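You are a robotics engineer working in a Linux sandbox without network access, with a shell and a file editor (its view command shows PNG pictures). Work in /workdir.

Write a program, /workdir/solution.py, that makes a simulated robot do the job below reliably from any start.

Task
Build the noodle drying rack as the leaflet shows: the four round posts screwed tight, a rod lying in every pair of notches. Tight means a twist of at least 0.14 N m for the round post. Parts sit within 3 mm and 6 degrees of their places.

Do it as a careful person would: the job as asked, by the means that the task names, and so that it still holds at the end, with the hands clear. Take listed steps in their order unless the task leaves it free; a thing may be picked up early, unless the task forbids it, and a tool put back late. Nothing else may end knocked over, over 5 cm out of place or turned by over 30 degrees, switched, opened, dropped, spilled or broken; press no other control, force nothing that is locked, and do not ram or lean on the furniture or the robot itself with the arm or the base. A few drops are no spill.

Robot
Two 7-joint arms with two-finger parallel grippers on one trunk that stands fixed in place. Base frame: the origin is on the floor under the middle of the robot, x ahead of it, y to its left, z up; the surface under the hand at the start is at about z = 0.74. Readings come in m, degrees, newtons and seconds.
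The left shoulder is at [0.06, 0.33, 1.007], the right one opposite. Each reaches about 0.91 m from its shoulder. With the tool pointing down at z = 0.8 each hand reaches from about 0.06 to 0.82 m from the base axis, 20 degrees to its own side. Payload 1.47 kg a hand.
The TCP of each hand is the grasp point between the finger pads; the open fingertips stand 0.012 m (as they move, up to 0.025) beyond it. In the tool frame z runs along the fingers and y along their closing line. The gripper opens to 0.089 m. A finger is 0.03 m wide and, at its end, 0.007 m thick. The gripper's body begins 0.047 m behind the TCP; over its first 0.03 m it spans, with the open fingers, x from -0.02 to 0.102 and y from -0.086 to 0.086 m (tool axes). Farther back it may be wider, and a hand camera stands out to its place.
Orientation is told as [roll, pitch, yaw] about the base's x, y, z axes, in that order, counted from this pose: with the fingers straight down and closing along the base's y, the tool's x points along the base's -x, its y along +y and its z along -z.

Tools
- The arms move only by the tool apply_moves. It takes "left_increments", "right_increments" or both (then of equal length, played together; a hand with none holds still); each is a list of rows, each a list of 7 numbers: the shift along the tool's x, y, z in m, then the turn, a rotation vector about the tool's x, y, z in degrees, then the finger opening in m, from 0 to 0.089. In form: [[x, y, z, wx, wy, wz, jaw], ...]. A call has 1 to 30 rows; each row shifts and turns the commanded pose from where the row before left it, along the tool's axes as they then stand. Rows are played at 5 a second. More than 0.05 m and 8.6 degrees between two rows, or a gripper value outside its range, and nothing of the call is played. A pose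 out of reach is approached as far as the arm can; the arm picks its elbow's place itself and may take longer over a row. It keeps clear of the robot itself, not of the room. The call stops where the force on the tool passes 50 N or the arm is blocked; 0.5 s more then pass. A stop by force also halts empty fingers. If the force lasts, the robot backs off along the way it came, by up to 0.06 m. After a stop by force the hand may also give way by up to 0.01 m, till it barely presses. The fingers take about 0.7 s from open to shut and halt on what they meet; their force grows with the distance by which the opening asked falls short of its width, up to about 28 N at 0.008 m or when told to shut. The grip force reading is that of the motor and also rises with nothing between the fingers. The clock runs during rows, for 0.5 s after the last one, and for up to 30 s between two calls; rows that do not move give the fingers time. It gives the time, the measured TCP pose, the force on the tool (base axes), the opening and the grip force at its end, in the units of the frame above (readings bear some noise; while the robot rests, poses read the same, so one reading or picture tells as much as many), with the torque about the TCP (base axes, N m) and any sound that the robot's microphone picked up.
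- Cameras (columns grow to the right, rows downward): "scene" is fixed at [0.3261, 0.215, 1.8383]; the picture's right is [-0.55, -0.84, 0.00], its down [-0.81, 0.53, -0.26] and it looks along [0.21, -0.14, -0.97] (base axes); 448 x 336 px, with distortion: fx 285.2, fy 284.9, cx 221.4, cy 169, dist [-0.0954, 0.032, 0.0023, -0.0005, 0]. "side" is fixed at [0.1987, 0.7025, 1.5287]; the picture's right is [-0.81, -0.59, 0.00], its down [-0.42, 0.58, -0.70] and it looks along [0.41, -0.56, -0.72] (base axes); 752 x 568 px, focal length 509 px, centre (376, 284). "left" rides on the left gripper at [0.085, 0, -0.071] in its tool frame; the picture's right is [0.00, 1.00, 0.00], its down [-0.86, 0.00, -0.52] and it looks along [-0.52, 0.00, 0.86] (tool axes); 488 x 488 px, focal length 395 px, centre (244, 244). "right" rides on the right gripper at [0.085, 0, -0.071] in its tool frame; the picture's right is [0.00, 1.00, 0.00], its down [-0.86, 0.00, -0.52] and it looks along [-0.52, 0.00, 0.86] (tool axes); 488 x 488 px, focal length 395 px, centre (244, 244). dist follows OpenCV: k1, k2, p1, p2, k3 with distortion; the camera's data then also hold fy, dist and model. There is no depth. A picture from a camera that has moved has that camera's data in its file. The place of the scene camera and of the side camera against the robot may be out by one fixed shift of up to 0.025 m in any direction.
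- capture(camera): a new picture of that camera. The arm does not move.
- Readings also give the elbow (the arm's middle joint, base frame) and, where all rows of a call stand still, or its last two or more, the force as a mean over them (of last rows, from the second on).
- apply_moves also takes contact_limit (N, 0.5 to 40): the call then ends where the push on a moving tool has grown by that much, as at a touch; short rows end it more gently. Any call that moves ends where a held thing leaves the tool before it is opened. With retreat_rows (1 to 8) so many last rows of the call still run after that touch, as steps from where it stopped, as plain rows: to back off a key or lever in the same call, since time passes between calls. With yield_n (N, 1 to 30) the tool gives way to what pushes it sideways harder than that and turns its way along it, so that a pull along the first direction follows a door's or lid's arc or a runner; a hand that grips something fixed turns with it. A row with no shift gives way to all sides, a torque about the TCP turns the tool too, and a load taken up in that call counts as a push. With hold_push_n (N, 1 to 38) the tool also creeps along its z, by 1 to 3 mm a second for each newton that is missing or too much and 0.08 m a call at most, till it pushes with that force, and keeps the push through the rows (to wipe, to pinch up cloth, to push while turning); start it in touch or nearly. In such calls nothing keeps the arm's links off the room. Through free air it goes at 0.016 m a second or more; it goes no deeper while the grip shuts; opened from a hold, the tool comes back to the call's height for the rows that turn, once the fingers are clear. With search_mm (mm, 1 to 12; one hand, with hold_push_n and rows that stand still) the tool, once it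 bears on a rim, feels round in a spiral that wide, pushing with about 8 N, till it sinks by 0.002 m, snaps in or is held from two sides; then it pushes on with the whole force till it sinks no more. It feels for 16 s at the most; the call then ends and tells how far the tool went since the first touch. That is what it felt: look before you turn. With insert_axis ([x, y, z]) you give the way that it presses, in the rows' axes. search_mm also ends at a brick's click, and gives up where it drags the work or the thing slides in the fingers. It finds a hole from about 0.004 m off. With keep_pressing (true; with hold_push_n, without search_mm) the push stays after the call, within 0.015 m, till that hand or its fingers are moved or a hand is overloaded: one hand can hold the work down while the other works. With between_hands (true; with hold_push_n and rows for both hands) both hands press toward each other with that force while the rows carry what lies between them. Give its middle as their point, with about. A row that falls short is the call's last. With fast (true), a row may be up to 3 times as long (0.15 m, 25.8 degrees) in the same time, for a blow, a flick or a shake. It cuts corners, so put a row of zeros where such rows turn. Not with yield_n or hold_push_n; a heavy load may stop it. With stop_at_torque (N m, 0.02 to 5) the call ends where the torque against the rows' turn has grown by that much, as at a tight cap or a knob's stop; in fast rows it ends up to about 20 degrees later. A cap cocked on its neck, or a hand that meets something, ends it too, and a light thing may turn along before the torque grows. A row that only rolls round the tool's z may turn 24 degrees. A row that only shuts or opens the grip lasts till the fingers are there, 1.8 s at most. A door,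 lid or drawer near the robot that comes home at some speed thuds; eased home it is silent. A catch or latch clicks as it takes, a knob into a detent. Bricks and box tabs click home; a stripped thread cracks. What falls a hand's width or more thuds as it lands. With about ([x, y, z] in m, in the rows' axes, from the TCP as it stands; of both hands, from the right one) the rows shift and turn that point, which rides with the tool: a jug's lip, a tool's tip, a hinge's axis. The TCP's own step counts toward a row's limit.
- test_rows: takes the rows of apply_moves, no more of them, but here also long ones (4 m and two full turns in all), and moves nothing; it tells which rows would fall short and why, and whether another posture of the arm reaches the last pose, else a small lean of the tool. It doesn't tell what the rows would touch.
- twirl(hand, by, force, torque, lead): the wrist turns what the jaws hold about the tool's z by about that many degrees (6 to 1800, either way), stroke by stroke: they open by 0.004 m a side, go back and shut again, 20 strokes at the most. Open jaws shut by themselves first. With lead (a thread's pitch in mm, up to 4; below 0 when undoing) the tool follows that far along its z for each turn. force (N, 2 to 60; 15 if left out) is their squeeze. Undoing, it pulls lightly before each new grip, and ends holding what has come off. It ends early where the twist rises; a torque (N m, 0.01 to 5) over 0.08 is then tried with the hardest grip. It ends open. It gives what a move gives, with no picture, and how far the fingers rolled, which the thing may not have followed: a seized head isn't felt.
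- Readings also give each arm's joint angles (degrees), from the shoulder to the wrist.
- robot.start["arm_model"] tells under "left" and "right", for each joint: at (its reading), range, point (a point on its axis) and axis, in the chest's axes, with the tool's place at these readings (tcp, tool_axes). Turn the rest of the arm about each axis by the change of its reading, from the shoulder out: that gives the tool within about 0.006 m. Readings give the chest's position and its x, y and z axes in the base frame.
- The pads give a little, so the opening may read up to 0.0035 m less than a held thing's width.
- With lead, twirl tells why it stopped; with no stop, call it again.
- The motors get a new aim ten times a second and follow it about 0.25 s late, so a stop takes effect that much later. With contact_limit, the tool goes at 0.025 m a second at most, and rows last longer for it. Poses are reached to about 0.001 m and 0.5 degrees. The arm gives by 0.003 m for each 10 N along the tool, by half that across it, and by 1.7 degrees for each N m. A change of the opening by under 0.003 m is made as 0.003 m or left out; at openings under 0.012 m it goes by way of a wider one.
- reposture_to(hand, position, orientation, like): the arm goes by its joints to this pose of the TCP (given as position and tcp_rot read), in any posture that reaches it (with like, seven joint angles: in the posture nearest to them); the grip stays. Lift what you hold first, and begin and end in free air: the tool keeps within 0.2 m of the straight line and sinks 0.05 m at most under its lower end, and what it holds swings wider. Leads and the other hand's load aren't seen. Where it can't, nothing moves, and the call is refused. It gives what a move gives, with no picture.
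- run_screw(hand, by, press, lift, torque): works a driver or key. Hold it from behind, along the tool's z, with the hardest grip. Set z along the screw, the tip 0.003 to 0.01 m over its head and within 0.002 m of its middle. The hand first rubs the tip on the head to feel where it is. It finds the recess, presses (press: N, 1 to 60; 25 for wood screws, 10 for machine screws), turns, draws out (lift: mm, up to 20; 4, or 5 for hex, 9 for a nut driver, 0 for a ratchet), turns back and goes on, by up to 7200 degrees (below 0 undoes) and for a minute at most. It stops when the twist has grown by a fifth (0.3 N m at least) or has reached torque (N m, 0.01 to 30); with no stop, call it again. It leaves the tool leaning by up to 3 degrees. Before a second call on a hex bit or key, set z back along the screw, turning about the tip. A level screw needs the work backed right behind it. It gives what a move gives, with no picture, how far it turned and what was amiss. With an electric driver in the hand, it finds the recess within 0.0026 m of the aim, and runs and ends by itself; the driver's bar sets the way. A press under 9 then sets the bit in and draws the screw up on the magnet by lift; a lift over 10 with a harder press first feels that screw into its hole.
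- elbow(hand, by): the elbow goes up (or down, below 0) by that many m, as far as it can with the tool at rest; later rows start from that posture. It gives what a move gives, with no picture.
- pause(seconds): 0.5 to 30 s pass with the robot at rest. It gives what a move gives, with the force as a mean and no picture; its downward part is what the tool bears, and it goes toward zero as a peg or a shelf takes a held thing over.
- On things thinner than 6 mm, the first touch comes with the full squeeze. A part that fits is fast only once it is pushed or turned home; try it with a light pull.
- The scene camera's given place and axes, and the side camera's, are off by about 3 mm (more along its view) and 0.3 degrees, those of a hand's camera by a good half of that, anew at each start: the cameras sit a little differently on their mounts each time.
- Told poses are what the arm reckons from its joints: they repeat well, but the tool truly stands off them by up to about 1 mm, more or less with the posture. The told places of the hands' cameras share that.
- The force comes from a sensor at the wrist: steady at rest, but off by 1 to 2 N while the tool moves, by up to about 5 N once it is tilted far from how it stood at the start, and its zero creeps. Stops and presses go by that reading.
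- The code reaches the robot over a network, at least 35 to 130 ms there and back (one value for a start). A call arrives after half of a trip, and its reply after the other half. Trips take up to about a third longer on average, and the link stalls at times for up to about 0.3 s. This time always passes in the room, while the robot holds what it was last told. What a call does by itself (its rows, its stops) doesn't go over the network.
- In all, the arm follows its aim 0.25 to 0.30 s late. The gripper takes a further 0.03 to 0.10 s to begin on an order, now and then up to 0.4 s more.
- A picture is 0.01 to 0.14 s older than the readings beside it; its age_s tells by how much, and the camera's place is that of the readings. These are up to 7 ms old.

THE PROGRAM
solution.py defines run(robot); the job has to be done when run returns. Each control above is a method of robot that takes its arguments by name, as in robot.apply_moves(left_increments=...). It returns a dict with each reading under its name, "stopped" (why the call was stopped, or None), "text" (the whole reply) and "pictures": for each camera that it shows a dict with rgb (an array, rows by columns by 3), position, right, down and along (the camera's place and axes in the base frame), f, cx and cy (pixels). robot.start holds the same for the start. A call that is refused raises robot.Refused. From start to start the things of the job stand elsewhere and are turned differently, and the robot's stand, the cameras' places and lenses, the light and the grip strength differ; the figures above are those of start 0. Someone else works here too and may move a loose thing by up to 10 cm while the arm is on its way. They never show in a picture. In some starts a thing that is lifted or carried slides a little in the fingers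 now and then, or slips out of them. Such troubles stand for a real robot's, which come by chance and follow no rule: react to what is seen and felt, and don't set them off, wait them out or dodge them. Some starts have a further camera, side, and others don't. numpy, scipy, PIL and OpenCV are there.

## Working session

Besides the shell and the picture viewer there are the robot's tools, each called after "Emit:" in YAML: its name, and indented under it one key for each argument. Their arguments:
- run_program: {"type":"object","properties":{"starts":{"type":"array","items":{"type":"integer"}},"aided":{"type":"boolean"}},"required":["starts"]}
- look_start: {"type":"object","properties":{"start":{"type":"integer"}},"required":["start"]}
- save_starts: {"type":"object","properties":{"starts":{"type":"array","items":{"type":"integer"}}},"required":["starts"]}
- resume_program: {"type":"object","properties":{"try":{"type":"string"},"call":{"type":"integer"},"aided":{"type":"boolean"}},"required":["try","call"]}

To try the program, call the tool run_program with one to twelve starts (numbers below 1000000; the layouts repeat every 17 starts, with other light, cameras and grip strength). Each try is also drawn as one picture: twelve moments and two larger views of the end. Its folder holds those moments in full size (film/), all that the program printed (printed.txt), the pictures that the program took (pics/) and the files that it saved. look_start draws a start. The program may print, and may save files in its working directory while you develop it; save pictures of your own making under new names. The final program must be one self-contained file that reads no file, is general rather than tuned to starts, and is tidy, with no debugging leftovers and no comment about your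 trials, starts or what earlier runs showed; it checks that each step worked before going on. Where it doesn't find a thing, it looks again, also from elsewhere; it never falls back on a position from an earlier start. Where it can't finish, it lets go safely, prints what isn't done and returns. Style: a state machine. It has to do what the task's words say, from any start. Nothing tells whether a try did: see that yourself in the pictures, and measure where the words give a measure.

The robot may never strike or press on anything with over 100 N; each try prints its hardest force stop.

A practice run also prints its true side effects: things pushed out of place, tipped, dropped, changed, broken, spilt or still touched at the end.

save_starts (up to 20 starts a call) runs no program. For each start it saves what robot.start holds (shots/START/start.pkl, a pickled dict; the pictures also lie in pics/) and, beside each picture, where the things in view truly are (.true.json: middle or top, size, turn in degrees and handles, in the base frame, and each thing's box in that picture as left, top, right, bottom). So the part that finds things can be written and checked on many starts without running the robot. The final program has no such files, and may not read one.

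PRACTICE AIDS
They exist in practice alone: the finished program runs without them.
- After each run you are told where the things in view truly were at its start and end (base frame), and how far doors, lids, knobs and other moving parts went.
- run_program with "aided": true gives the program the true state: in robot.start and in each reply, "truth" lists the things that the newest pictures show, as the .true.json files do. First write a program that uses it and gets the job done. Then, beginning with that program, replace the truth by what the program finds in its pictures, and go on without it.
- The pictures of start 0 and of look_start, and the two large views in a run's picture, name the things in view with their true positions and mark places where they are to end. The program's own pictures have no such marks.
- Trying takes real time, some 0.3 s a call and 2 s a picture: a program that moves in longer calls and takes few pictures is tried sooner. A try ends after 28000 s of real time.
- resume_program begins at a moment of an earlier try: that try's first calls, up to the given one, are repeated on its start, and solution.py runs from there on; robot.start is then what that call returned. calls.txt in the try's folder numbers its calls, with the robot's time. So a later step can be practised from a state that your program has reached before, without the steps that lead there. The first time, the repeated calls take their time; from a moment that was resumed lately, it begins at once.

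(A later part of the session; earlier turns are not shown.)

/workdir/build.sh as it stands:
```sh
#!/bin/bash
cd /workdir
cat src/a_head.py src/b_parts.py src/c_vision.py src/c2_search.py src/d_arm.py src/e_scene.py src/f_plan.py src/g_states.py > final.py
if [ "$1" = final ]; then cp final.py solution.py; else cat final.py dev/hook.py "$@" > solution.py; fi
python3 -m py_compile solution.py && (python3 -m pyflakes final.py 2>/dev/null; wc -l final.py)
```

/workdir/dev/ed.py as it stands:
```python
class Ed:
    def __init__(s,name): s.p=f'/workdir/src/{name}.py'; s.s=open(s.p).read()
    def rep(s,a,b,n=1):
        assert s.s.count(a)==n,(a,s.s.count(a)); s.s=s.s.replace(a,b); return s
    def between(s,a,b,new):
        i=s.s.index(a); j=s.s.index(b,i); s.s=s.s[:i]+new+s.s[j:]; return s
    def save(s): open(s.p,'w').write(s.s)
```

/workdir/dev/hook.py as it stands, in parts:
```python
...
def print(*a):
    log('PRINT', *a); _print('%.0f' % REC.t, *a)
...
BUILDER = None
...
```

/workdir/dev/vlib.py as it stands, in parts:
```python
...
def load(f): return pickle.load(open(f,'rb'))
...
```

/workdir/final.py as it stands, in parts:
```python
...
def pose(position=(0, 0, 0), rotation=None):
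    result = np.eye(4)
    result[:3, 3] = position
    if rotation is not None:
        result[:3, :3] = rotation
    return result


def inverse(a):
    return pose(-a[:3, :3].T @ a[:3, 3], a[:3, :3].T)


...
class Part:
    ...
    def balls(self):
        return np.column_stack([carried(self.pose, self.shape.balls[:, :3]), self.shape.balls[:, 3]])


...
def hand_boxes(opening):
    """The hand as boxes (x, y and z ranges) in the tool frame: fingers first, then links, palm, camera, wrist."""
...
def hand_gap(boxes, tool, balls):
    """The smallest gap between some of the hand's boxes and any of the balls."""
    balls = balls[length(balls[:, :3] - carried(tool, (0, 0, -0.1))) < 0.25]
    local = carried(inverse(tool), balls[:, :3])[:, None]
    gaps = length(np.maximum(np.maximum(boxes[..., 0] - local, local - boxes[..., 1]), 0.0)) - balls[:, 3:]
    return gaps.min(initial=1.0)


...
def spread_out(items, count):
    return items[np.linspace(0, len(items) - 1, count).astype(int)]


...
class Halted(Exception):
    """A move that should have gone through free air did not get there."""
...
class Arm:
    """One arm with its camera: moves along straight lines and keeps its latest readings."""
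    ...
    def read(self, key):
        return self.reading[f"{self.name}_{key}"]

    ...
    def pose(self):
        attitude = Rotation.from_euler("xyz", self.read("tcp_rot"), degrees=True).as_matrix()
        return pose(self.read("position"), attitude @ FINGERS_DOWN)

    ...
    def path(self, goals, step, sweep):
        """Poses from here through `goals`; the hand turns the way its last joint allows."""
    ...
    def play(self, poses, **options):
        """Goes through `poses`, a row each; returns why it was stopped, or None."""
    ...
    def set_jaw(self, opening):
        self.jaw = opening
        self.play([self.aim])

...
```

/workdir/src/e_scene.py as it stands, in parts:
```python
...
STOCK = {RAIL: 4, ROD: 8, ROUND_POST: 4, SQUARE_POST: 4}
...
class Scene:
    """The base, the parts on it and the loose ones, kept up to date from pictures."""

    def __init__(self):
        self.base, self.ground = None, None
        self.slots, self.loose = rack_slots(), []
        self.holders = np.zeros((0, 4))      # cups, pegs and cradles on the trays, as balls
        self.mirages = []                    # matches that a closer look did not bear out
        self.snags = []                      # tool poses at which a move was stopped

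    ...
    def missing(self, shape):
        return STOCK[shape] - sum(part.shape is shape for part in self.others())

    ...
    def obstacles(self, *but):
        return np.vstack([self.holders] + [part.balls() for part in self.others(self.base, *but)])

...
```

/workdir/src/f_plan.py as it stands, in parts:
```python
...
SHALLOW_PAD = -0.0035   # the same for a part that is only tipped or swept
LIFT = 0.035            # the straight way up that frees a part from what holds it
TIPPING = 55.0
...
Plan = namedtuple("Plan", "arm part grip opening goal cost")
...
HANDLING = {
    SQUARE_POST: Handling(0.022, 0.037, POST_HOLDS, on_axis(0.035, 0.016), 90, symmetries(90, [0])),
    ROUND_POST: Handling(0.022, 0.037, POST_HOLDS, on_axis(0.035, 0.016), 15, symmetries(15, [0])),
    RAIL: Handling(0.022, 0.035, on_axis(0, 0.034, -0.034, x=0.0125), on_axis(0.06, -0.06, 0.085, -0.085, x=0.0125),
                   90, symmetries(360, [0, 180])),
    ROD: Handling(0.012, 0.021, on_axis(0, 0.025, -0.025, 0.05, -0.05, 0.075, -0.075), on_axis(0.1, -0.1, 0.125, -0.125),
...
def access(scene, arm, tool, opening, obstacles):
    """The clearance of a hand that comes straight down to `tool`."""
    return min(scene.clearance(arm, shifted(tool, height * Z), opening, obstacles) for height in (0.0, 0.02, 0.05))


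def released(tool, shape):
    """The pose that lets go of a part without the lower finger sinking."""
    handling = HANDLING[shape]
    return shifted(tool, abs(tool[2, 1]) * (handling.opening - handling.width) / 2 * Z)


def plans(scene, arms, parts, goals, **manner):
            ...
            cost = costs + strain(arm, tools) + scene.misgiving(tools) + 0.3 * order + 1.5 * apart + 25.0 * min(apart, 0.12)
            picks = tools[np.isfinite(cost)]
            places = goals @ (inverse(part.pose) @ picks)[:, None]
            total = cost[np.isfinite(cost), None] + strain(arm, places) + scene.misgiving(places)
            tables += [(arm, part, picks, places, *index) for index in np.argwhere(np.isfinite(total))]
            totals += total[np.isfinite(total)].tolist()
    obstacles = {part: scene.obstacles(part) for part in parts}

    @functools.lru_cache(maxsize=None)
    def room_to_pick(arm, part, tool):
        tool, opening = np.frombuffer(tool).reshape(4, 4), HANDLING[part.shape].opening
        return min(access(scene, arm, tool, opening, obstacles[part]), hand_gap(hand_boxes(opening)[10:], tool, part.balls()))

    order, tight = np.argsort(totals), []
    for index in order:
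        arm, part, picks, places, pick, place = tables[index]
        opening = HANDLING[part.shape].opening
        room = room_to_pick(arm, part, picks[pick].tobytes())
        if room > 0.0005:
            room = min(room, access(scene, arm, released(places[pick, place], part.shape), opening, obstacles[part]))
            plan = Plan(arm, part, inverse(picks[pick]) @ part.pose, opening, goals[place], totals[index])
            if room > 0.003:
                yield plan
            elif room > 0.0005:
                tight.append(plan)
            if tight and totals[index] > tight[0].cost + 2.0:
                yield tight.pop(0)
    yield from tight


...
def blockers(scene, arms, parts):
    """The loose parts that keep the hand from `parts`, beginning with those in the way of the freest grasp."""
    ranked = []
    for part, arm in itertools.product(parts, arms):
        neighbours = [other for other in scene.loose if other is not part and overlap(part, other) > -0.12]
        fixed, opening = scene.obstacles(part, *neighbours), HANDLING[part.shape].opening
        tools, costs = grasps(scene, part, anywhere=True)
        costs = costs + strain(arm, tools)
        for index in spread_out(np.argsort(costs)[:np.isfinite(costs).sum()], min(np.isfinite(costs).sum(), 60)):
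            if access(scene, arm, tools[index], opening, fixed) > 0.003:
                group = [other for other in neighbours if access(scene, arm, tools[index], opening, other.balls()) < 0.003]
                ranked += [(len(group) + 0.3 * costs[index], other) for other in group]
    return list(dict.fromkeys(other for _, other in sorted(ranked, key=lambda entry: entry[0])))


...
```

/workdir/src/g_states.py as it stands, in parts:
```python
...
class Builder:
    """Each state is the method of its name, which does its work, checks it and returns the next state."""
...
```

```bash
cd /workdir && cat > /tmp/e4.py <<'EOF'
exec(open('dev/ed.py').read())
e=Ed('f_plan')
e.between('''    @functools.lru_cache(maxsize=None)
    def room_to_pick''','''            if room > 0.003:
                yield plan''','''    @functools.lru_cache(maxsize=None)
    def room_to_pick(arm, part, tool):
        """The room round the hand and the opening that gives it; between close neighbours the fingers open less."""
        tool, handling, ways = np.frombuffer(tool).reshape(4, 4), HANDLING[part.shape], []
        for opening in (handling.opening, handling.width + NARROW):
            ways.append((min(access(scene, arm, tool, opening, obstacles[part]), (opening - handling.width) / 2,
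                             hand_gap(hand_boxes(opening)[10:], tool, part.balls())), opening))
            if not -0.005 < ways[0][0] < 0.003:
                break
        return max(ways)

    order, tight = np.argsort(totals), []
    for index in order:
        arm, part, picks, places, pick, place = tables[index]
        room, opening = room_to_pick(arm, part, picks[pick].tobytes())
        if room > 0.0005:
            letting_go = released(places[pick, place], part.shape)
            room = min(room, access(scene, arm, letting_go, HANDLING[part.shape].opening, obstacles[part]))
            plan = Plan(arm, part, inverse(picks[pick]) @ part.pose, opening, goals[place], totals[index])
''')
e.rep('''            if room > 0.003:
                yield plan
''','''            if room > 0.003 and opening == HANDLING[part.shape].opening:
                yield plan
''')
e.rep('''LIFT = 0.035 ''','''NARROW = 0.0065         # the least by which the fingers open wider than a part
LIFT = 0.035 ''')
e.rep('''        for index in spread_out(np.argsort(costs)[:np.isfinite(costs).sum()], min(np.isfinite(costs).sum(), 60)):''','''        feasible = np.argsort(costs)[:np.isfinite(costs).sum()]
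        for index in feasible[::1 + len(feasible) // 60]:''')
e.save()
EOF
python3 /tmp/e4.py && ./build.sh && sed -n '/^def plans/,/^def resting/p' src/f_plan.py && cat dev/p1.py && python3 dev/p2.py 1 2 4 5 7 9 10 14 15 16
```

```text
2074 final.py
def plans(scene, arms, parts, goals, **manner):
    """Ways to bring one of `parts` to one of the poses `goals`, roomy and easy ones first."""
    tables, totals = [], []
    for part in parts:
        tools, costs = grasps(scene, part, **manner)
        apart = max(outside_base(scene.base.pose, part.balls()[:, :3]).min(), 0.0)      # the rack soon shuts in near parts
        for order, arm in enumerate(arms):
            cost = costs + strain(arm, tools) + scene.misgiving(tools) + 0.3 * order + 1.5 * apart + 25.0 * min(apart, 0.12)
            picks = tools[np.isfinite(cost)]
            places = goals @ (inverse(part.pose) @ picks)[:, None]
            total = cost[np.isfinite(cost), None] + strain(arm, places) + scene.misgiving(places)
            tables += [(arm, part, picks, places, *index) for index in np.argwhere(np.isfinite(total))]
            totals += total[np.isfinite(total)].tolist()
    obstacles = {part: scene.obstacles(part) for part in parts}

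    @functools.lru_cache(maxsize=None)
    def room_to_pick(arm, part, tool):
        """The room round the hand and the opening that gives it; between close neighbours the fingers open less."""
        tool, handling, ways = np.frombuffer(tool).reshape(4, 4), HANDLING[part.shape], []
        for opening in (handling.opening, handling.width + NARROW):
            ways.append((min(access(scene, arm, tool, opening, obstacles[part]), (opening - handling.width) / 2,
                             hand_gap(hand_boxes(opening)[10:], tool, part.balls())), opening))
            if not -0.005 < ways[0][0] < 0.003:
                break
        return max(ways)

    order, tight = np.argsort(totals), []
    for index in order:
        arm, part, picks, places, pick, place = tables[index]
        room, opening = room_to_pick(arm, part, picks[pick].tobytes())
        if room > 0.0005:
            letting_go = released(places[pick, place], part.shape)
            room = min(room, access(scene, arm, letting_go, HANDLING[part.shape].opening, obstacles[part]))
            plan = Plan(arm, part, inverse(picks[pick]) @ part.pose, opening, goals[place], totals[index])
            if room > 0.003 and opening == HANDLING[part.shape].opening:
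                yield plan
            elif room > 0.0005:
                tight.append(plan)
            if tight and totals[index] > tight[0].cost + 2.0:
                yield tight.pop(0)
    yield from tight


def resting_places(scene, part, rotation, near, aloof=False):
exec(open('/workdir/dev/vlib.py').read())
SH={s.name:s for s in (BASE,SQUARE_POST,ROUND_POST,RAIL,ROD)}
class FakeRobot: start={'left_width':0.089,'right_width':0.089,'left_tcp_rot':[0,0,0],'right_tcp_rot':[0,0,0],'left_position':[.4,.1,1.1],'right_position':[.4,-.1,1.1]}
def scene_of(s):
    b,L,h,g=load('dev/scenes.pkl')[s]; sc=Scene(); sc.base=Part(BASE,b); sc.loose=[Part(SH[n],p) for n,p in L]; sc.holders=h
    sc.ground=Ground.__new__(Ground); sc.ground.__dict__=g; return sc
arms=[Arm(FakeRobot,'right'),Arm(FakeRobot,'left')]
if __name__=='__main__' and sys.argv[0].endswith('p1.py'):
  for s in [int(a) for a in sys.argv[1:]]:
    sc=scene_of(s); t=time.time(); out=''
    for k in range(3):
        pu=next(pushes(sc,arms),None)
        if not pu: break
        out+=' PUSH %s lean %.0f d=%s rot %.0f (%.0f>%.0f)'%(pu.arm.name,length(lean_of(pu.tools[0])),np.round((pu.base-sc.base.pose)[:2,3],3),wrapped(heading(pu.base[:3,0])-heading(sc.base.pose[:3,0])),*awkwardness(sc,arms,np.array([sc.base.pose,pu.base])))
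        sc.base.pose=pu.base
    out+=' %.0fs\n   '%(time.time()-t)
    for sl in sc.slots:
        parts=[p for p in sc.loose if p.shape is sl.shape]
        pl=next(plans(sc,arms,parts,sc.target(sl)@HANDLING[sl.shape].symmetries),None)
        if pl is None: out+=' %d:NONE'%sl.step; sl.part=Part(sl.shape,sc.target(sl)); continue
        out+=' %d:%s%.0f/%.0f'%(sl.step,pl.arm.name[0],length(lean_of(pl.part.pose@inverse(pl.grip))),length(lean_of(pl.goal@inverse(pl.grip))))
        sc.loose.remove(pl.part); pl.part.pose=pl.goal; sl.part=pl.part
        if sl.shape is ROUND_POST: st=strokes(sc,pl.arm,pl.part); out+='[%d@%.0f]'%(len(st)*8-8,length(lean_of(st[0])) if st else -1)
    print(s,'%.0fs'%(time.time()-t),out,flush=True)
 NONE step 6, rail at [0.125, 0.0, 0.206] on the base [array([ 0.564, -0.541,  0.751])]
  detour ('right', array([ 0.696, -0.616,  0.746])) 0.26041412353515625
1  2:r22/22 2:r15/15 2:r15/15 2:r15/16 3:r15/15 3:r0/0 4:l0/0(0.15) 4:l0/0(0.18) 4:l0/0(0.22) 4:l0/0(0.25) 5:r30/30 5:r8/8 5:r8/8 5:r8/8 6:r22/22 7:l0/0(0.28) 7:l8/8(0.31) 7:l8/8(0.34) 7:l8/17(0.38)
2  2:r15/15 2:r15/15 2:r15/15 2:r22/22 3:r0/0 3:r15/15 4:l0/0(0.15) 4:l0/0(0.18) 4:l0/0(0.21) 4:l0/0(0.24) 5:r8/8 5:r8/8 5:r15/15 5:r30/30 6:r0/0 6:r30/30 7:l8/8(0.28) 7:l8/8(0.31) 7:l0/0(0.34) 7:l0/0(0.37)
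4  2:r0/0 2:r0/0 2:r0/0 2:r8/8 3:r0/0 3:r0/0 4:l0/0(0.30) 4:l0/0(0.33) 4:l0/0(0.36) 4:l0/0(0.40) 5:r0/0 5:r0/0 5:r0/0 5:r15/15 6:r0/0 6:r8/8 7:l0/0(0.43) 7:l0/0(0.46) 7:l0/0(0.49) 7:l0/0(0.52)
 NONE step 6, rail at [0.125, 0.0, 0.206] on the base [array([ 0.569, -0.543,  0.752])]
  detour ('right', array([ 0.624, -0.616,  0.746])) 0.28481268882751465
5  2:r0/0 2:r0/0 2:r8/8 2:r0/1 3:r0/0 3:r0/0 4:l0/15(0.15) 4:l0/0(0.18) 4:l0/0(0.21) 4:l0/0(0.24) 5:r0/0 5:r0/0 5:r15/15 5:r0/0 6:r2/0 7:l0/15(0.28) 7:l0/15(0.31) 7:l0/0(0.34) 7:l0/0(0.41)
7  2:r8/8 2:r8/8 2:r30/29 2:r8/7 3:r0/0 3:r8/8 4:l0/0(0.30) 4:l0/0(0.33) 4:l0/0(0.36) 4:l0/0(0.39) 5:r8/8 5:r0/0 5:r30/30 5:r8/8 6:r1/0 6:r15/15 7:l0/0(0.43) 7:l0/0(0.46) 7:l0/0(0.49) 7:l0/0(0.52)
9  2:r15/15 2:r15/15 2:r15/15 2:r30/30 3:r0/0 3:r8/8 4:l8/7(0.20) 4:l0/0(0.23) 4:l0/0(0.26) 4:l0/0(0.29) 5:r8/8 5:r8/8 5:r8/8 5:r30/30 6:r0/0 6:r16/18 7:l8/17(0.33) 7:l8/8(0.36) 7:l8/8(0.39) 7:l8/8(0.42)
10  2:r15/15 2:r15/15 2:r22/22 2:r15/15 3:r0/0 3:r8/8 4:l0/0(0.25) 4:l0/0(0.28) 4:l0/0(0.31) 4:l0/0(0.34) 5:r8/8 5:r8/8 5:r22/22 5:r8/8 6:r0/0 6:r15/15 7:l0/15(0.37) 7:l0/0(0.41) 7:l0/0(0.44) 7:l0/1(0.47)
14  2:r15/15 2:r15/15 2:r22/22 2:r15/15 3:r0/0 3:r8/8 4:l0/0(0.25) 4:l0/0(0.28) 4:l0/0(0.32) 4:l0/0(0.35) 5:r8/8 5:r8/8 5:r30/30 5:r8/8 6:r0/0 6:r15/15 7:l0/15(0.38) 7:l0/0(0.41) 7:l0/0(0.44) 7:l0/0(0.48)
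 nudge left [0.614 0.168 0.75 ] [-0.    -0.012  0.   ] [-0. -0.] [-0.075  -0.      0.0289] 0.5183625221252441
15  2:r8/7 2:r8/8 2:r8/8 2:r8/7 3:r1/0 3:r0/0 4:l0/0(0.23) 4:l0/0(0.16) 4:l0/0(0.26) 4:l0/0(0.29) 5:r1/1 5:r0/0 5:r15/15 5:r0/0 6:r1/0 6:r2/1 7:l0/0(0.33) 7:l0/0(0.36) 7:l0/0(0.39) 7:l0/0(0.42)
16  2:r15/15 2:r15/15 2:r15/15 2:r15/15 3:r0/0 3:r8/8 4:l0/15(0.15) 4:l8/8(0.18) 4:l0/0(0.22) 4:l0/0(0.25) 5:r8/8 5:r0/0 5:r8/8 5:r22/22 6:r1/0 6:r38/38 7:l8/17(0.28) 7:l8/17(0.31) 7:l0/15(0.34) 7:l8/8(0.38)
```

```bash
cd /workdir && cat > dev/drop.py <<'EOF'

# ==== DEV: deliberate drops, to practise the recovery
MAX_SURVEYS, MAX_HALTS = 40, 40
RNG = np.random.default_rng(int(abs(time.time()) * 1000) % 100000)
DROP = {'armed': False, 'n': 0, 'p': 0.3}
_carry = Builder.carry
def carry(self):
    DROP['armed'] = self.slot.attempts == 1 and RNG.random() < DROP['p'] and DROP['n'] < 8
    try:
        return _carry(self)
    finally:
        DROP['armed'] = False
Builder.carry = carry
_follow = Arm.follow
def follow(self, poses):
    if DROP['armed'] and self.load and len(poses) > 3:
        DROP['armed'] = False; DROP['n'] += 1
        k = int(RNG.integers(len(poses) // 4, len(poses) - 1)) + 1
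        if k > 1: self.play(poses[:k - 1])
        self.jaw = self.read('width') + 0.005
        self.play(poses[k - 1:k + 3])
        print('DROP', self.load.shape.name, 'at', self.pose[:3, 3], 'edge %.3f' % BUILDER.scene.ground.edge)
        self.set_jaw(0.0)
        raise Halted('dropped on purpose')
    return _follow(self, poses)
Arm.follow = follow
_shift_base = Builder.shift_base
def shift_base(self):
    sc = self.scene
    for shape in STOCK:
        for _ in range(max(sc.missing(shape), 0)):
            print('LOST', shape.name); STOCK[shape] -= 1
            gone = [[s for s in sc.slots if s.shape is shape and not s.part][-1]]
            for s in sc.slots:
                if any(g in s.supports for g in gone): gone.append(s)
            sc.slots = [s for s in sc.slots if s not in gone]
    return _shift_base(self)
Builder.shift_base = shift_base
EOF
./build.sh dev/drop.py
```

```text
2074 final.py
```

Emit:
run_program:
  starts: [0,4,7,10]
  aided: true

```text
start 0: the program ran to its end; ended at 2944 s after 1573 calls; force stops 0; side effects: noodle rod4 on the floor; noodle post1 on the floor; picture: runs/023_start0/film.png
truly, at the start (base frame, m): noodle rack base middle [0.558, 0.048, 0.753], turned -99.0 degrees; square post middle [0.643, -0.19, 0.817], turned -90.0 degrees; square post middle [0.643, -0.25, 0.817], turned -90.0 degrees; square post middle [0.643, -0.31, 0.817], turned -90.0 degrees; square post middle [0.643, -0.37, 0.817], turned -90.0 degrees; notched rail middle [0.448, -0.19, 0.76], turned -90.0 degrees; notched rail middle [0.448, -0.25, 0.76], turned -90.0 degrees; notched rail middle [0.448, -0.31, 0.76], turned -90.0 degrees; notched rail middle [0.448, -0.37, 0.76], turned -90.0 degrees; drying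 rod middle [0.505, 0.472, 0.762], turned 0.0 degrees; drying rod middle [0.505, 0.44, 0.762], turned 0.0 degrees; drying rod middle [0.505, 0.408, 0.762], turned 0.0 degrees; drying rod middle [0.505, 0.376, 0.762], turned 0.0 degrees; drying rod middle [0.505, 0.344, 0.762], turned 0.0 degrees; drying rod middle [0.505, 0.312, 0.762], turned 0.0 degrees; drying rod middle [0.505, 0.28, 0.762], turned 0.0 degrees
truly, at the end (base frame, m): noodle rack base middle [0.443, 0.044, 0.753], turned -85.0 degrees; square post middle [0.539, -0.072, 0.82], turned -87.0 degrees; square post middle [0.516, 0.177, 0.82], turned -88.0 degrees; square post middle [0.347, 0.161, 0.821], turned 6.0 degrees; square post middle [0.371, -0.088, 0.821], turned -86.0 degrees; notched rail middle [0.433, 0.168, 0.873], turned -85.0 degrees; notched rail middle [0.456, -0.081, 0.873], turned -84.0 degrees; notched rail middle [0.448, -0.31, 0.76], turned -90.0 degrees; notched rail middle [0.448, -0.37, 0.76], turned -90.0 degrees; drying rod middle [0.505, 0.472, 0.762], turned 0.0 degrees; drying rod middle [0.505, 0.44, 0.762], turned 0.0 degrees; drying rod middle [0.505, 0.408, 0.762], turned 0.0 degrees; drying rod middle [0.394, 0.04, 0.883], turned -85.0 degrees; drying rod middle [0.118, -0.125, 0.009], turned 60.0 degrees; drying rod middle [0.427, 0.043, 0.883], turned -85.0 degrees; drying rod middle [0.494, 0.048, 0.883], turned -85.0 degrees
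dge 0.298
531 stopped while trying to bring it over its place and look at both: dropped on purpose
532 a rail slipped out of the fingers
665 DROP rod at [0.504  0.2801 1.0157] edge 0.298
666 stopped while trying to bring it over its place and look at both: dropped on purpose
667 a rod slipped out of the fingers
878 DROP rod at [ 0.3586 -0.0244  0.991 ] edge 0.298
879 stopped while trying to bring it over its place and look at both: dropped on purpose
880 a rod slipped out of the fingers
1205 DROP round post at [ 0.579  -0.1736  1.0665] edge 0.298
1206 stopped while trying to bring it over its place and look at both: dropped on purpose
1207 a round post slipped out of the fingers
1313 DROP round post at [ 0.4194 -0.1044  1.0166] edge 0.298
1314 stopped while trying to bring it over its place and look at both: dropped on purpose
1315 a round post slipped out of the fingers
1600 a round post is not where it was seen
1777 a round post is not where it was seen
1866 stopped while trying to take the part: the fingers met something on the way down
1960 a round post is not where it was seen
2109 step 5, round post at [0.125, -0.085, 0.111] on the base: it does not go in
2135 step 5, round post at [0.125, -0.085, 0.111] on the base: it does not go in
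2330 stopped while trying to take the part: the fingers met something on the way down
2451 stopped while trying to take the part: the fingers met something on the way down
2519 stopped while trying to take the part: the fingers met something on the way down
2589 stopped while trying to take the part: the fingers met something on the way down
2643 step 5, round post at [0.125, 0.085, 0.111] on the base: no way to get a part there
2717 a round post is not where it was seen
2811 stopped while trying to take the part: the fingers met something on the way down
2882 stopped while trying to take the part: the fingers met something on the way down
2944 not done: step 5, round post at [0.125, 0.085, 0.111] on the base is missing
not done: step 6, rail at [-0.125, 0.0, 0.206] on the base is missing
not done: step 6, rail at [0.125, 0.0, 0.206] on the base is missing
not done: step 7, rod at [0.0, -0.051, 0.228] on the base is missing
not done: step 7, rod at [0.0, -0.017, 0.228] on the base is missing
not done: step 7, rod at [0.0, 0.017, 0.228] on the base is missing
not done: step 7, rod at [0.0, 0.051, 0.228] on the base is missing
sim 2944s real 1924s cpu 432s calls 1573 surveys 20 halts 14 shifts 1 twists [0.21, 0.17, 0.22]

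start 4: the program ran to its end; ended at 2304 s after 1298 calls; force stops 0; side effects: none; picture: runs/023_start4/film.png
truly, at the start (base frame, m): noodle rack base middle [0.517, 0.093, 0.753], turned 11.0 degrees; square post middle [0.643, -0.14, 0.817], turned -90.0 degrees; square post middle [0.643, -0.2, 0.817], turned -90.0 degrees; square post middle [0.643, -0.26, 0.817], turned -90.0 degrees; square post middle [0.643, -0.32, 0.817], turned -90.0 degrees; notched rail middle [0.448, -0.14, 0.76], turned -90.0 degrees; notched rail middle [0.448, -0.2, 0.76], turned -90.0 degrees; notched rail middle [0.448, -0.26, 0.76], turned -90.0 degrees; notched rail middle [0.42, -0.337, 0.76], turned -78.0 degrees; drying rod middle [0.516, 0.524, 0.762], turned -2.0 degrees; drying rod middle [0.515, 0.492, 0.762], turned -2.0 degrees; drying rod middle [0.514, 0.46, 0.762], turned -2.0 degrees; drying rod middle [0.513, 0.428, 0.762], turned -2.0 degrees; drying rod middle [0.511, 0.396, 0.762], turned -2.0 degrees; drying rod middle [0.51, 0.364, 0.762], turned -2.0 degrees; drying rod middle [0.509, 0.332, 0.762], turned -2.0 degrees
truly, at the end (base frame, m): noodle rack base middle [0.448, 0.071, 0.753], turned -2.0 degrees; square post middle [0.571, -0.017, 0.82], turned -95.0 degrees; square post middle [0.575, 0.153, 0.82], turned -95.0 degrees; square post middle [0.325, 0.159, 0.82], turned -5.0 degrees; square post middle [0.321, -0.011, 0.82], turned -2.0 degrees; notched rail middle [0.573, 0.067, 0.873], turned -1.0 degrees; notched rail middle [0.322, 0.074, 0.873], turned -1.0 degrees; notched rail middle [0.448, -0.26, 0.76], turned -90.0 degrees; notched rail middle [0.42, -0.337, 0.76], turned -78.0 degrees; drying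 rod middle [0.516, 0.524, 0.762], turned -2.0 degrees; drying rod middle [0.515, 0.492, 0.762], turned -2.0 degrees; drying rod middle [0.514, 0.46, 0.762], turned -2.0 degrees; drying rod middle [0.447, 0.054, 0.883], turned -2.0 degrees; drying rod middle [0.446, 0.02, 0.883], turned -2.0 degrees; drying rod middle [0.448, 0.087, 0.883], turned -2.0 degrees; drying rod middle [0.511, 0.194, 0.749], turned -2.0 degrees
207 DROP square post at [ 0.6111 -0.0619  0.9824] edge 0.298
208 stopped while trying to bring it over its place and look at both: dropped on purpose
209 a square post slipped out of the fingers
423 DROP rail at [0.386  0.0276 0.9807] edge 0.298
424 stopped while trying to bring it over its place and look at both: dropped on purpose
425 a rail slipped out of the fingers
559 DROP rod at [0.5075 0.3    0.9706] edge 0.298
560 stopped while trying to bring it over its place and look at both: dropped on purpose
561 a rod slipped out of the fingers
681 DROP rod at [0.5094 0.1168 1.0159] edge 0.298
682 stopped while trying to bring it over its place and look at both: dropped on purpose
683 a rod slipped out of the fingers
772 DROP rod at [0.5107 0.2644 0.9904] edge 0.298
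773 stopped while trying to bring it over its place and look at both: dropped on purpose
774 a rod slipped out of the fingers
1496 DROP round post at [ 0.3846 -0.0303  1.0171] edge 0.298
1497 stopped while trying to bring it over its place and look at both: dropped on purpose
1498 a round post slipped out of the fingers
1639 a round post is not where it was seen
1726 stopped while trying to take the part: the fingers met something on the way down
1824 stopped while trying to take the part: the fingers met something on the way down
1895 stopped while trying to take the part: the fingers met something on the way down
1963 stopped while trying to take the part: the fingers met something on the way down
2032 stopped while trying to take the part: the fingers met something on the way down
2103 stopped while trying to take the part: the fingers met something on the way down
2174 stopped while trying to take the part: the fingers met something on the way down
2243 stopped while trying to take the part: the fingers met something on the way down
2304 not done: step 5, round post at [-0.125, -0.085, 0.111] on the base is missing
not done: step 6, rail at [-0.125, 0.0, 0.206] on the base is missing
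not done: step 6, rail at [0.125, 0.0, 0.206] on the base is missing
not done: step 7, rod at [0.0, -0.051, 0.228] on the base is missing
not done: step 7, rod at [0.0, -0.017, 0.228] on the base is missing
not done: step 7, rod at [0.0, 0.017, 0.228] on the base is missing
not done: step 7, rod at [0.0, 0.051, 0.228] on the base is missing
sim 2304s real 1448s cpu 269s calls 1298 surveys 16 halts 14 shifts 1 twists [0.23, 0.2, 0.22]

start 7: the program ran to its end; ended at 2383 s after 1184 calls; force stops 0; side effects: none; picture: runs/023_start7/film.png
truly, at the start (base frame, m): noodle rack base middle [0.659, 0.108, 0.753], turned -91.0 degrees; square post middle [0.743, -0.14, 0.817], turned -90.0 degrees; square post middle [0.743, -0.2, 0.817], turned -90.0 degrees; square post middle [0.743, -0.26, 0.817], turned -90.0 degrees; square post middle [0.743, -0.32, 0.817], turned -90.0 degrees; notched rail middle [0.548, -0.14, 0.76], turned -90.0 degrees; notched rail middle [0.548, -0.2, 0.76], turned -90.0 degrees; notched rail middle [0.505, -0.26, 0.76], turned -91.0 degrees; notched rail middle [0.525, -0.345, 0.76], turned -89.0 degrees; drying rod middle [0.605, 0.522, 0.762], turned 0.0 degrees; drying rod middle [0.605, 0.49, 0.762], turned 0.0 degrees; drying rod middle [0.605, 0.458, 0.762], turned 0.0 degrees; drying rod middle [0.605, 0.426, 0.762], turned 0.0 degrees; drying rod middle [0.605, 0.394, 0.762], turned 0.0 degrees; drying rod middle [0.605, 0.362, 0.762], turned 0.0 degrees; drying rod middle [0.605, 0.33, 0.762], turned 0.0 degrees
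truly, at the end (base frame, m): noodle rack base middle [0.555, 0.098, 0.753], turned -84.0 degrees; square post middle [0.652, -0.018, 0.82], turned -88.0 degrees; square post middle [0.628, 0.231, 0.82], turned -88.0 degrees; square post middle [0.458, 0.214, 0.82], turned 92.0 degrees; square post middle [0.483, -0.035, 0.82], turned -88.0 degrees; notched rail middle [0.544, 0.223, 0.873], turned -84.0 degrees; notched rail middle [0.567, -0.028, 0.873], turned -84.0 degrees; notched rail middle [0.543, 0.223, 0.984], turned -85.0 degrees; notched rail middle [0.567, -0.026, 0.984], turned -84.0 degrees; drying rod middle [0.538, 0.096, 0.994], turned -84.0 degrees; drying rod middle [0.571, 0.1, 0.994], turned -84.0 degrees; drying rod middle [0.605, 0.102, 0.994], turned -84.0 degrees; drying rod middle [0.505, 0.092, 0.883], turned -85.0 degrees; drying rod middle [0.539, 0.098, 0.883], turned -85.0 degrees; drying rod middle [0.566, 0.176, 0.882], turned -85.0 degrees; drying rod middle [0.573, 0.086, 0.837], turned -84.0 degrees
292 DROP square post at [ 0.6206 -0.1599  1.0064] edge 0.396
293 stopped while trying to bring it over its place and look at both: dropped on purpose
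294 a square post slipped out of the fingers
570 DROP rod at [0.5751 0.0582 1.0163] edge 0.396
572 stopped while trying to bring it over its place and look at both: dropped on purpose
572 a rod slipped out of the fingers
680 DROP rod at [0.5841 0.0424 1.0254] edge 0.396
681 stopped while trying to bring it over its place and look at both: dropped on purpose
682 a rod slipped out of the fingers
732 not found: {'rod': 1}
815 not found: {'rod': 1}
899 not found: {'rod': 1}
899 LOST rod
1367 step 4, rod at [0.0, -0.017, 0.117] on the base: not seated
2383 the rack is built
sim 2383s real 1703s cpu 381s calls 1184 surveys 6 halts 3 shifts 1 twists [0.24, 0.23, 0.18, 0.23]

start 10: the program ran to its end; ended at 638 s after 331 calls; force stops 0; side effects: none; picture: runs/023_start10/film.png
truly, at the start (base frame, m): noodle rack base middle [0.693, 0.041, 0.753], turned -92.0 degrees; square post middle [0.793, -0.19, 0.817], turned -90.0 degrees; square post middle [0.793, -0.25, 0.817], turned -90.0 degrees; square post middle [0.793, -0.31, 0.817], turned -90.0 degrees; square post middle [0.793, -0.37, 0.817], turned -90.0 degrees; notched rail middle [0.598, -0.19, 0.76], turned -90.0 degrees; notched rail middle [0.598, -0.25, 0.76], turned -90.0 degrees; notched rail middle [0.598, -0.31, 0.76], turned -90.0 degrees; notched rail middle [0.584, -0.373, 0.76], turned 95.0 degrees; drying rod middle [0.655, 0.472, 0.762], turned 0.0 degrees; drying rod middle [0.655, 0.44, 0.762], turned 0.0 degrees; drying rod middle [0.655, 0.408, 0.762], turned 0.0 degrees; drying rod middle [0.655, 0.376, 0.762], turned 0.0 degrees; drying rod middle [0.655, 0.344, 0.762], turned 0.0 degrees; drying rod middle [0.655, 0.312, 0.762], turned 0.0 degrees; drying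 rod middle [0.655, 0.28, 0.762], turned 0.0 degrees
truly, at the end (base frame, m): noodle rack base middle [0.595, 0.038, 0.753], turned -85.0 degrees; square post middle [0.691, -0.079, 0.82], turned -85.0 degrees; square post middle [0.669, 0.17, 0.82], turned -86.0 degrees; square post middle [0.551, -0.132, 0.751], turned -60.0 degrees; square post middle [0.5, 0.155, 0.82], turned -85.0 degrees; notched rail middle [0.598, -0.19, 0.76], turned -90.0 degrees; notched rail middle [0.598, -0.25, 0.76], turned -90.0 degrees; notched rail middle [0.598, -0.31, 0.76], turned -90.0 degrees; notched rail middle [0.584, -0.373, 0.76], turned 95.0 degrees; drying rod middle [0.655, 0.472, 0.762], turned 0.0 degrees; drying rod middle [0.655, 0.44, 0.762], turned 0.0 degrees; drying rod middle [0.655, 0.408, 0.762], turned 0.0 degrees; drying rod middle [0.655, 0.376, 0.762], turned 0.0 degrees; drying rod middle [0.655, 0.344, 0.762], turned 0.0 degrees; drying rod middle [0.655, 0.312, 0.762], turned 0.0 degrees; drying rod middle [0.655, 0.28, 0.762], turned 0.0 degrees
234 stopped while trying to bring it over its place and look at both: row 1 steps farther than a row can; nothing moved
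236 a square post slipped out of the fingers
315 DROP square post at [ 0.5698 -0.0651  0.9063] edge 0.446
316 stopped while trying to bring it over its place and look at both: dropped on purpose
317 a square post slipped out of the fingers
421 step 2, square post at [-0.125, 0.085, 0.0] on the base: no way to get a part there
472 step 2, square post at [-0.125, 0.085, 0.0] on the base: no way to get a part there
542 step 2, square post at [-0.125, 0.085, 0.0] on the base: no way to get a part there
638 not done: step 2, square post at [-0.125, 0.085, 0.0] on the base is missing
not done: step 3, rail at [-0.125, 0.0, 0.095] on the base is missing
not done: step 3, rail at [0.125, 0.0, 0.095] on the base is missing
not done: step 4, rod at [0.0, -0.051, 0.117] on the base is missing
not done: step 4, rod at [0.0, -0.017, 0.117] on the base is missing
not done: step 4, rod at [0.0, 0.017, 0.117] on the base is missing
not done: step 4, rod at [0.0, 0.051, 0.117] on the base is missing
not done: step 5, round post at [-0.125, -0.085, 0.111] on the base is missing
not done: step 5, round post at [-0.125, 0.085, 0.111] on the base is missing
not done: step 5, round post at [0.125, -0.085, 0.111] on the base is missing
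not done: step 5, round post at [0.125, 0.085, 0.111] on the base is missing
not done: step 6, rail at [-0.125, 0.0, 0.206] on the base is missing
not done: step 6, rail at [0.125, 0.0, 0.206] on the base is missing
not done: step 7, rod at [0.0, -0.051, 0.228] on the base is missing
not done: step 7, rod at [0.0, -0.017, 0.228] on the base is missing
not done: step 7, rod at [0.0, 0.017, 0.228] on the base is missing
not done: step 7, rod at [0.0, 0.051, 0.228] on the base is missing
sim 638s real 423s cpu 150s calls 331 surveys 6 halts 2 shifts 1 twists []
```

```bash
cd /workdir && grep -n "DROP\|found \|PRINT\| plan " runs/023_start4/log.txt | sed -n '/DROP round/,$p' | cut -c1-200 | head -50; ls runs/023_start4 runs/023_start4/film; ls runs/023_start4/pics | tail -3
```

```text
1327: 789  1495.9 PRINT DROP round post at [ 0.3846 -0.0303  1.0171] edge 0.298
1329: 790  1497.2 PRINT stopped while trying to bring it over its place and look at both: dropped on purpose
1332: 791  1498.2 PRINT a round post slipped out of the fingers
1406: 829  1543.9       found round post [0.7887 0.4179 0.8061] axis [-0.1288  0.0014  0.9917] x [ 0.9917 -0.0013  0.1288] 0.58
1410: 830  1543.9     plan left [0.4441 0.0204 0.883 ] cost 0.3 lean [-0. -0.] [-0. -0.] grip [0.    0.    0.014] ADJUST
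1435: 845  1570.5     plan left [0.4511 0.0541 0.883 ] cost 0.3 lean [-0. -0.] [-0. -0.] grip [0.    0.    0.014] ADJUST
1460: 860  1587.7     plan left [0.4525 0.0878 0.883 ] cost 0.2 lean [-0. -0.] [-0. -0.] grip [0.    0.    0.014] ADJUST
1485: 875  1605.0     plan left [0.4539 0.122  0.883 ] cost 0.2 lean [-0. -0.] [-0. -0.] grip [0.    0.    0.014] ADJUST
1537: 899  1632.7     plan left [0.7887 0.4179 0.8061] cost 4.6 lean [14.9992 -0.1578] [ 5.1819 -5.5598] grip [-0.0104  0.      0.0923] CARRY
1541: 901  1639.1 PRINT a round post is not where it was seen
1618: 937  1688.1       found round post [0.8165 0.2262 0.7763] axis [-0.1399  0.9873 -0.0751] x [-0.0013  0.0756  0.9971] 0.64
1624: 940  1716.5     plan left [0.8165 0.2262 0.7763] cost 18.3 lean [ 18.6622 -35.8537] [ 1.8808 56.4244] grip [ 0.0442 -0.      0.0561] CARRY
1630: 943  1725.7 PRINT stopped while trying to take the part: the fingers met something on the way down
1712: 982  1780.7       found rod [0.4512 0.1837 0.7784] axis [-0.9958  0.0458 -0.0793] x [-0.0795 -0.0022  0.9968] 0.48
1718: 985  1815.9     plan left [0.8176 0.223  0.7771] cost 21.4 lean [ 19.1903 -35.5623] [16.8808 55.3751] grip [ 0.0568 -0.      0.063 ] CARRY
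1724: 988  1824.2 PRINT stopped while trying to take the part: the fingers met something on the way down
1811:1030  1886.7     plan left [0.8182 0.224  0.7769] cost 11.9 lean [ 18.0646 -27.8532] [-24.7194 -14.5581] grip [-0.0319  0.      0.04  ] PUT_DOWN
1817:1033  1895.3 PRINT stopped while trying to take the part: the fingers met something on the way down
1903:1074  1953.9     plan left [0.818  0.2248 0.7801] cost 24.3 lean [ 19.0479 -35.6438] [16.5764 54.8563] grip [0.0564 0.     0.0633] CARRY
1909:1077  1962.6 PRINT stopped while trying to take the part: the fingers met something on the way down
1996:1119  2023.3     plan left [0.8165 0.2244 0.7857] cost 23.7 lean [ 19.1433 -35.5917] [ 1.8326 57.3899] grip [0.0666 0.     0.06  ] CARRY
2002:1122  2031.8 PRINT stopped while trying to take the part: the fingers met something on the way down
2089:1164  2094.5     plan left [0.8184 0.2223 0.7817] cost 30.0 lean [ 18.5989 -35.8906] [16.0758 53.4623] grip [0.0554 0.     0.0663] CARRY
2095:1167  2103.2 PRINT stopped while trying to take the part: the fingers met something on the way down
2179:1209  2165.4     plan left [0.8213 0.2254 0.7806] cost 33.3 lean [ 19.2948 -35.5215] [ 1.7223 55.7637] grip [0.0438 0.     0.0587] CARRY
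2185:1212  2174.0 PRINT stopped while trying to take the part: the fingers met something on the way down
2269:1254  2234.2     plan left [0.8199 0.224  0.7797] cost 35.6 lean [ 19.1232 -35.6197] [ 1.6743 54.6669] grip [0.0547 0.     0.0661] CARRY
2275:1257  2242.8 PRINT stopped while trying to take the part: the fingers met something on the way down
2359:1298  2304.0 PRINT not done: step 5, round post at [-0.125, -0.085, 0.111] on the base is missing
runs/023_start4:
calls.pkl
calls.txt
film
film.png
log.txt
pics
printed.txt
solution.py

runs/023_start4/film:
00_0s.png
01_55s.png
02_137s.png
03_223s.png
04_365s.png
05_556s.png
06_767s.png
07_1005s.png
08_1240s.png
09_1530s.png
10_1911s.png
11_2304s.png
995_right.png
997_right.json
997_right.png
```

View /workdir/runs/023_start4/film.png

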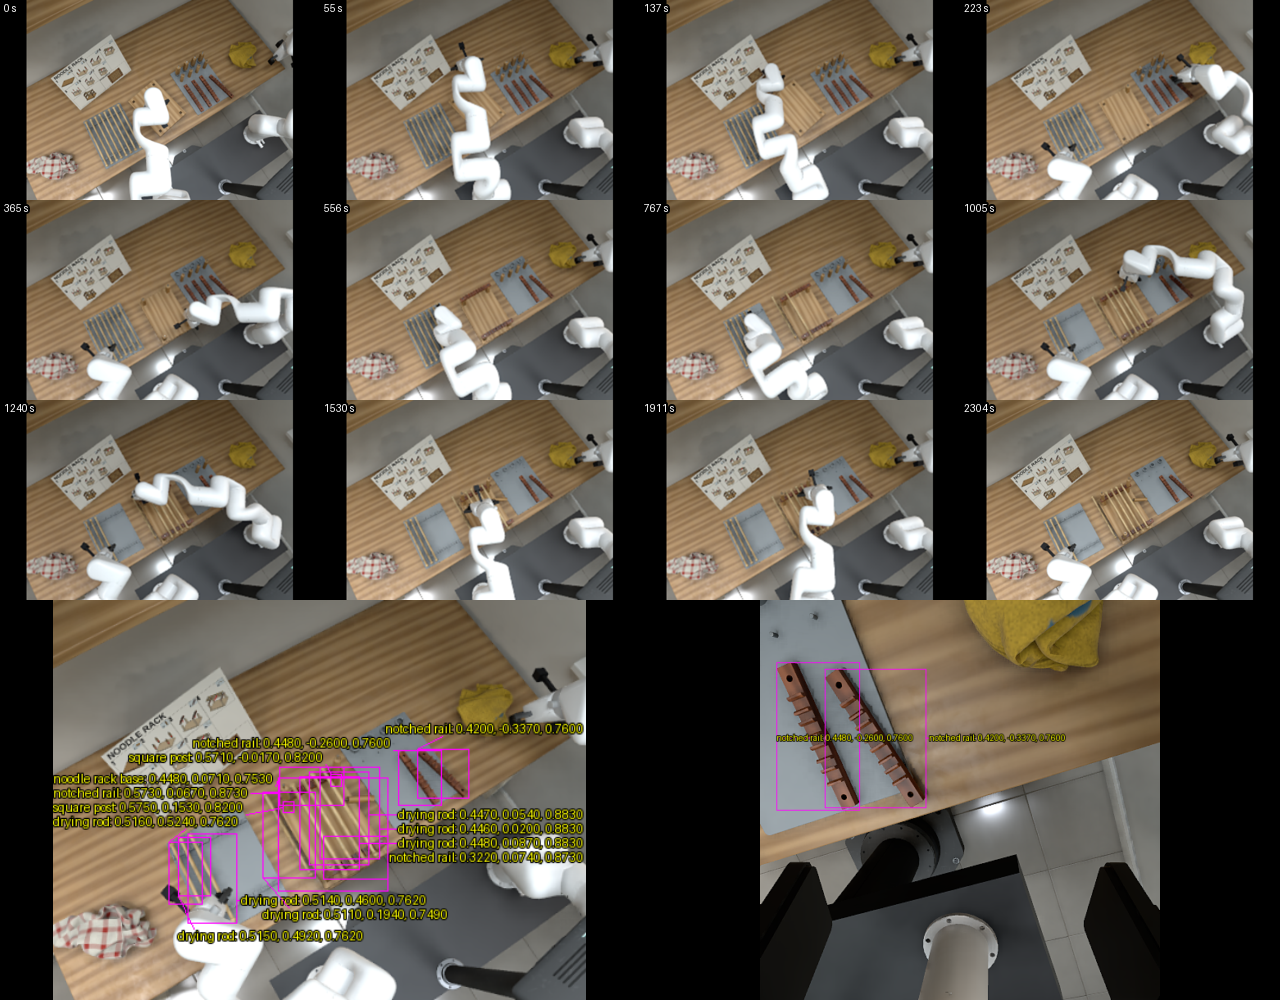

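```bash
cd /workdir && cat > dev/mt.py <<'EOF'
"""mt.py run from to [cols] [scale] -> montage of captured pictures"""
import sys,pickle,cv2,numpy as np,os
run,a,b=sys.argv[1],int(sys.argv[2]),int(sys.argv[3]); cols=int(sys.argv[4]) if len(sys.argv)>4 else 4; sc=float(sys.argv[5]) if len(sys.argv)>5 else 0.8
first,calls=pickle.load(open(f'/workdir/runs/{run}/calls.pkl','rb')); ims=[]
for i,(n,k,r) in enumerate(calls,1):
    if a<=i<=b and n=='capture':
        im=cv2.imdecode(r['pictures'][k['camera']]['png'],1)[...,::-1]; im=cv2.resize(im,None,fx=sc,fy=sc,interpolation=cv2.INTER_AREA if sc<1 else cv2.INTER_CUBIC)
        cv2.putText(im,f'{i}{k["camera"][0]}',(4,16),0,0.5,(0,255,255),1); ims.append(im)
while len(ims)%cols: ims.append(ims[0]*0)
if os.path.exists('/workdir/v/a.png'): os.remove('/workdir/v/a.png')
cv2.imwrite('/workdir/v/a.png',np.vstack([np.hstack(ims[i:i+cols]) for i in range(0,len(ims),cols)]))
EOF
python3 dev/mt.py 023_start4 815 829 3 1; grep -n "searched" runs/023_start4/log.txt | sed -n '1,60p' | cut -c1-160 | tail -32
```

```text
66:  51   100.4       searched rail [0.747] 3s [np.float64(0.72), np.float64(0.72), np.float64(0.72), np.float64(0.72), np.float64(0.71), np.float64(0.69), np.f
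71:  51   100.4       searched rod [0.747] 6s [np.float64(0.82), np.float64(0.81), np.float64(0.81), np.float64(0.8), np.float64(0.8), np.float64(0.8), np.float
80:  51   100.4       searched round post [0.747] 5s [np.float64(0.81), np.float64(0.77), np.float64(0.77), np.float64(0.76), np.float64(0.5)]
85:  51   100.4       searched square post [0.747] 6s [np.float64(0.67), np.float64(0.67), np.float64(0.65), np.float64(0.64), np.float64(0.46)]
247: 137   259.9       searched square post [0.747] 5s [np.float64(0.68)]
493: 262   477.2       searched rail [0.747] 6s [np.float64(0.8), np.float64(0.8), np.float64(0.63), np.float64(0.63), np.float64(0.56)]
656: 347   610.9       searched rod [0.747] 3s [np.float64(0.81), np.float64(0.69), np.float64(0.69), np.float64(0.52), np.float64(0.51)]
794: 424   733.2       searched rod [0.747] 4s [np.float64(0.62), np.float64(0.55), np.float64(0.53), np.float64(0.53)]
898: 480   821.0       searched rod [0.747] 3s [np.float64(0.78), np.float64(0.65), np.float64(0.52)]
1405: 829  1543.9       searched round post [0.747] 5s [np.float64(0.58), np.float64(0.46)]
1616: 937  1688.1       searched round post [0.747] 4s [np.float64(0.53)]
1617: 937  1688.1       searched round post [0.744, 0.766, np.float64(0.883)] 13s [np.float64(0.64), np.float64(0.62), np.float64(0.62), np.float64(0.62), np.fl
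1709: 982  1780.7       searched rod [0.747] 5s []
1710: 982  1780.7       searched rod [0.744, 0.766, np.float64(0.883)] 11s [np.float64(0.48), np.float64(0.48)]
1711: 982  1780.7       searched rod [0.745, 0.766] 49s [np.float64(0.54), np.float64(0.48), np.float64(0.48), np.float64(0.48), np.float64(0.48), np.float64(0.
```

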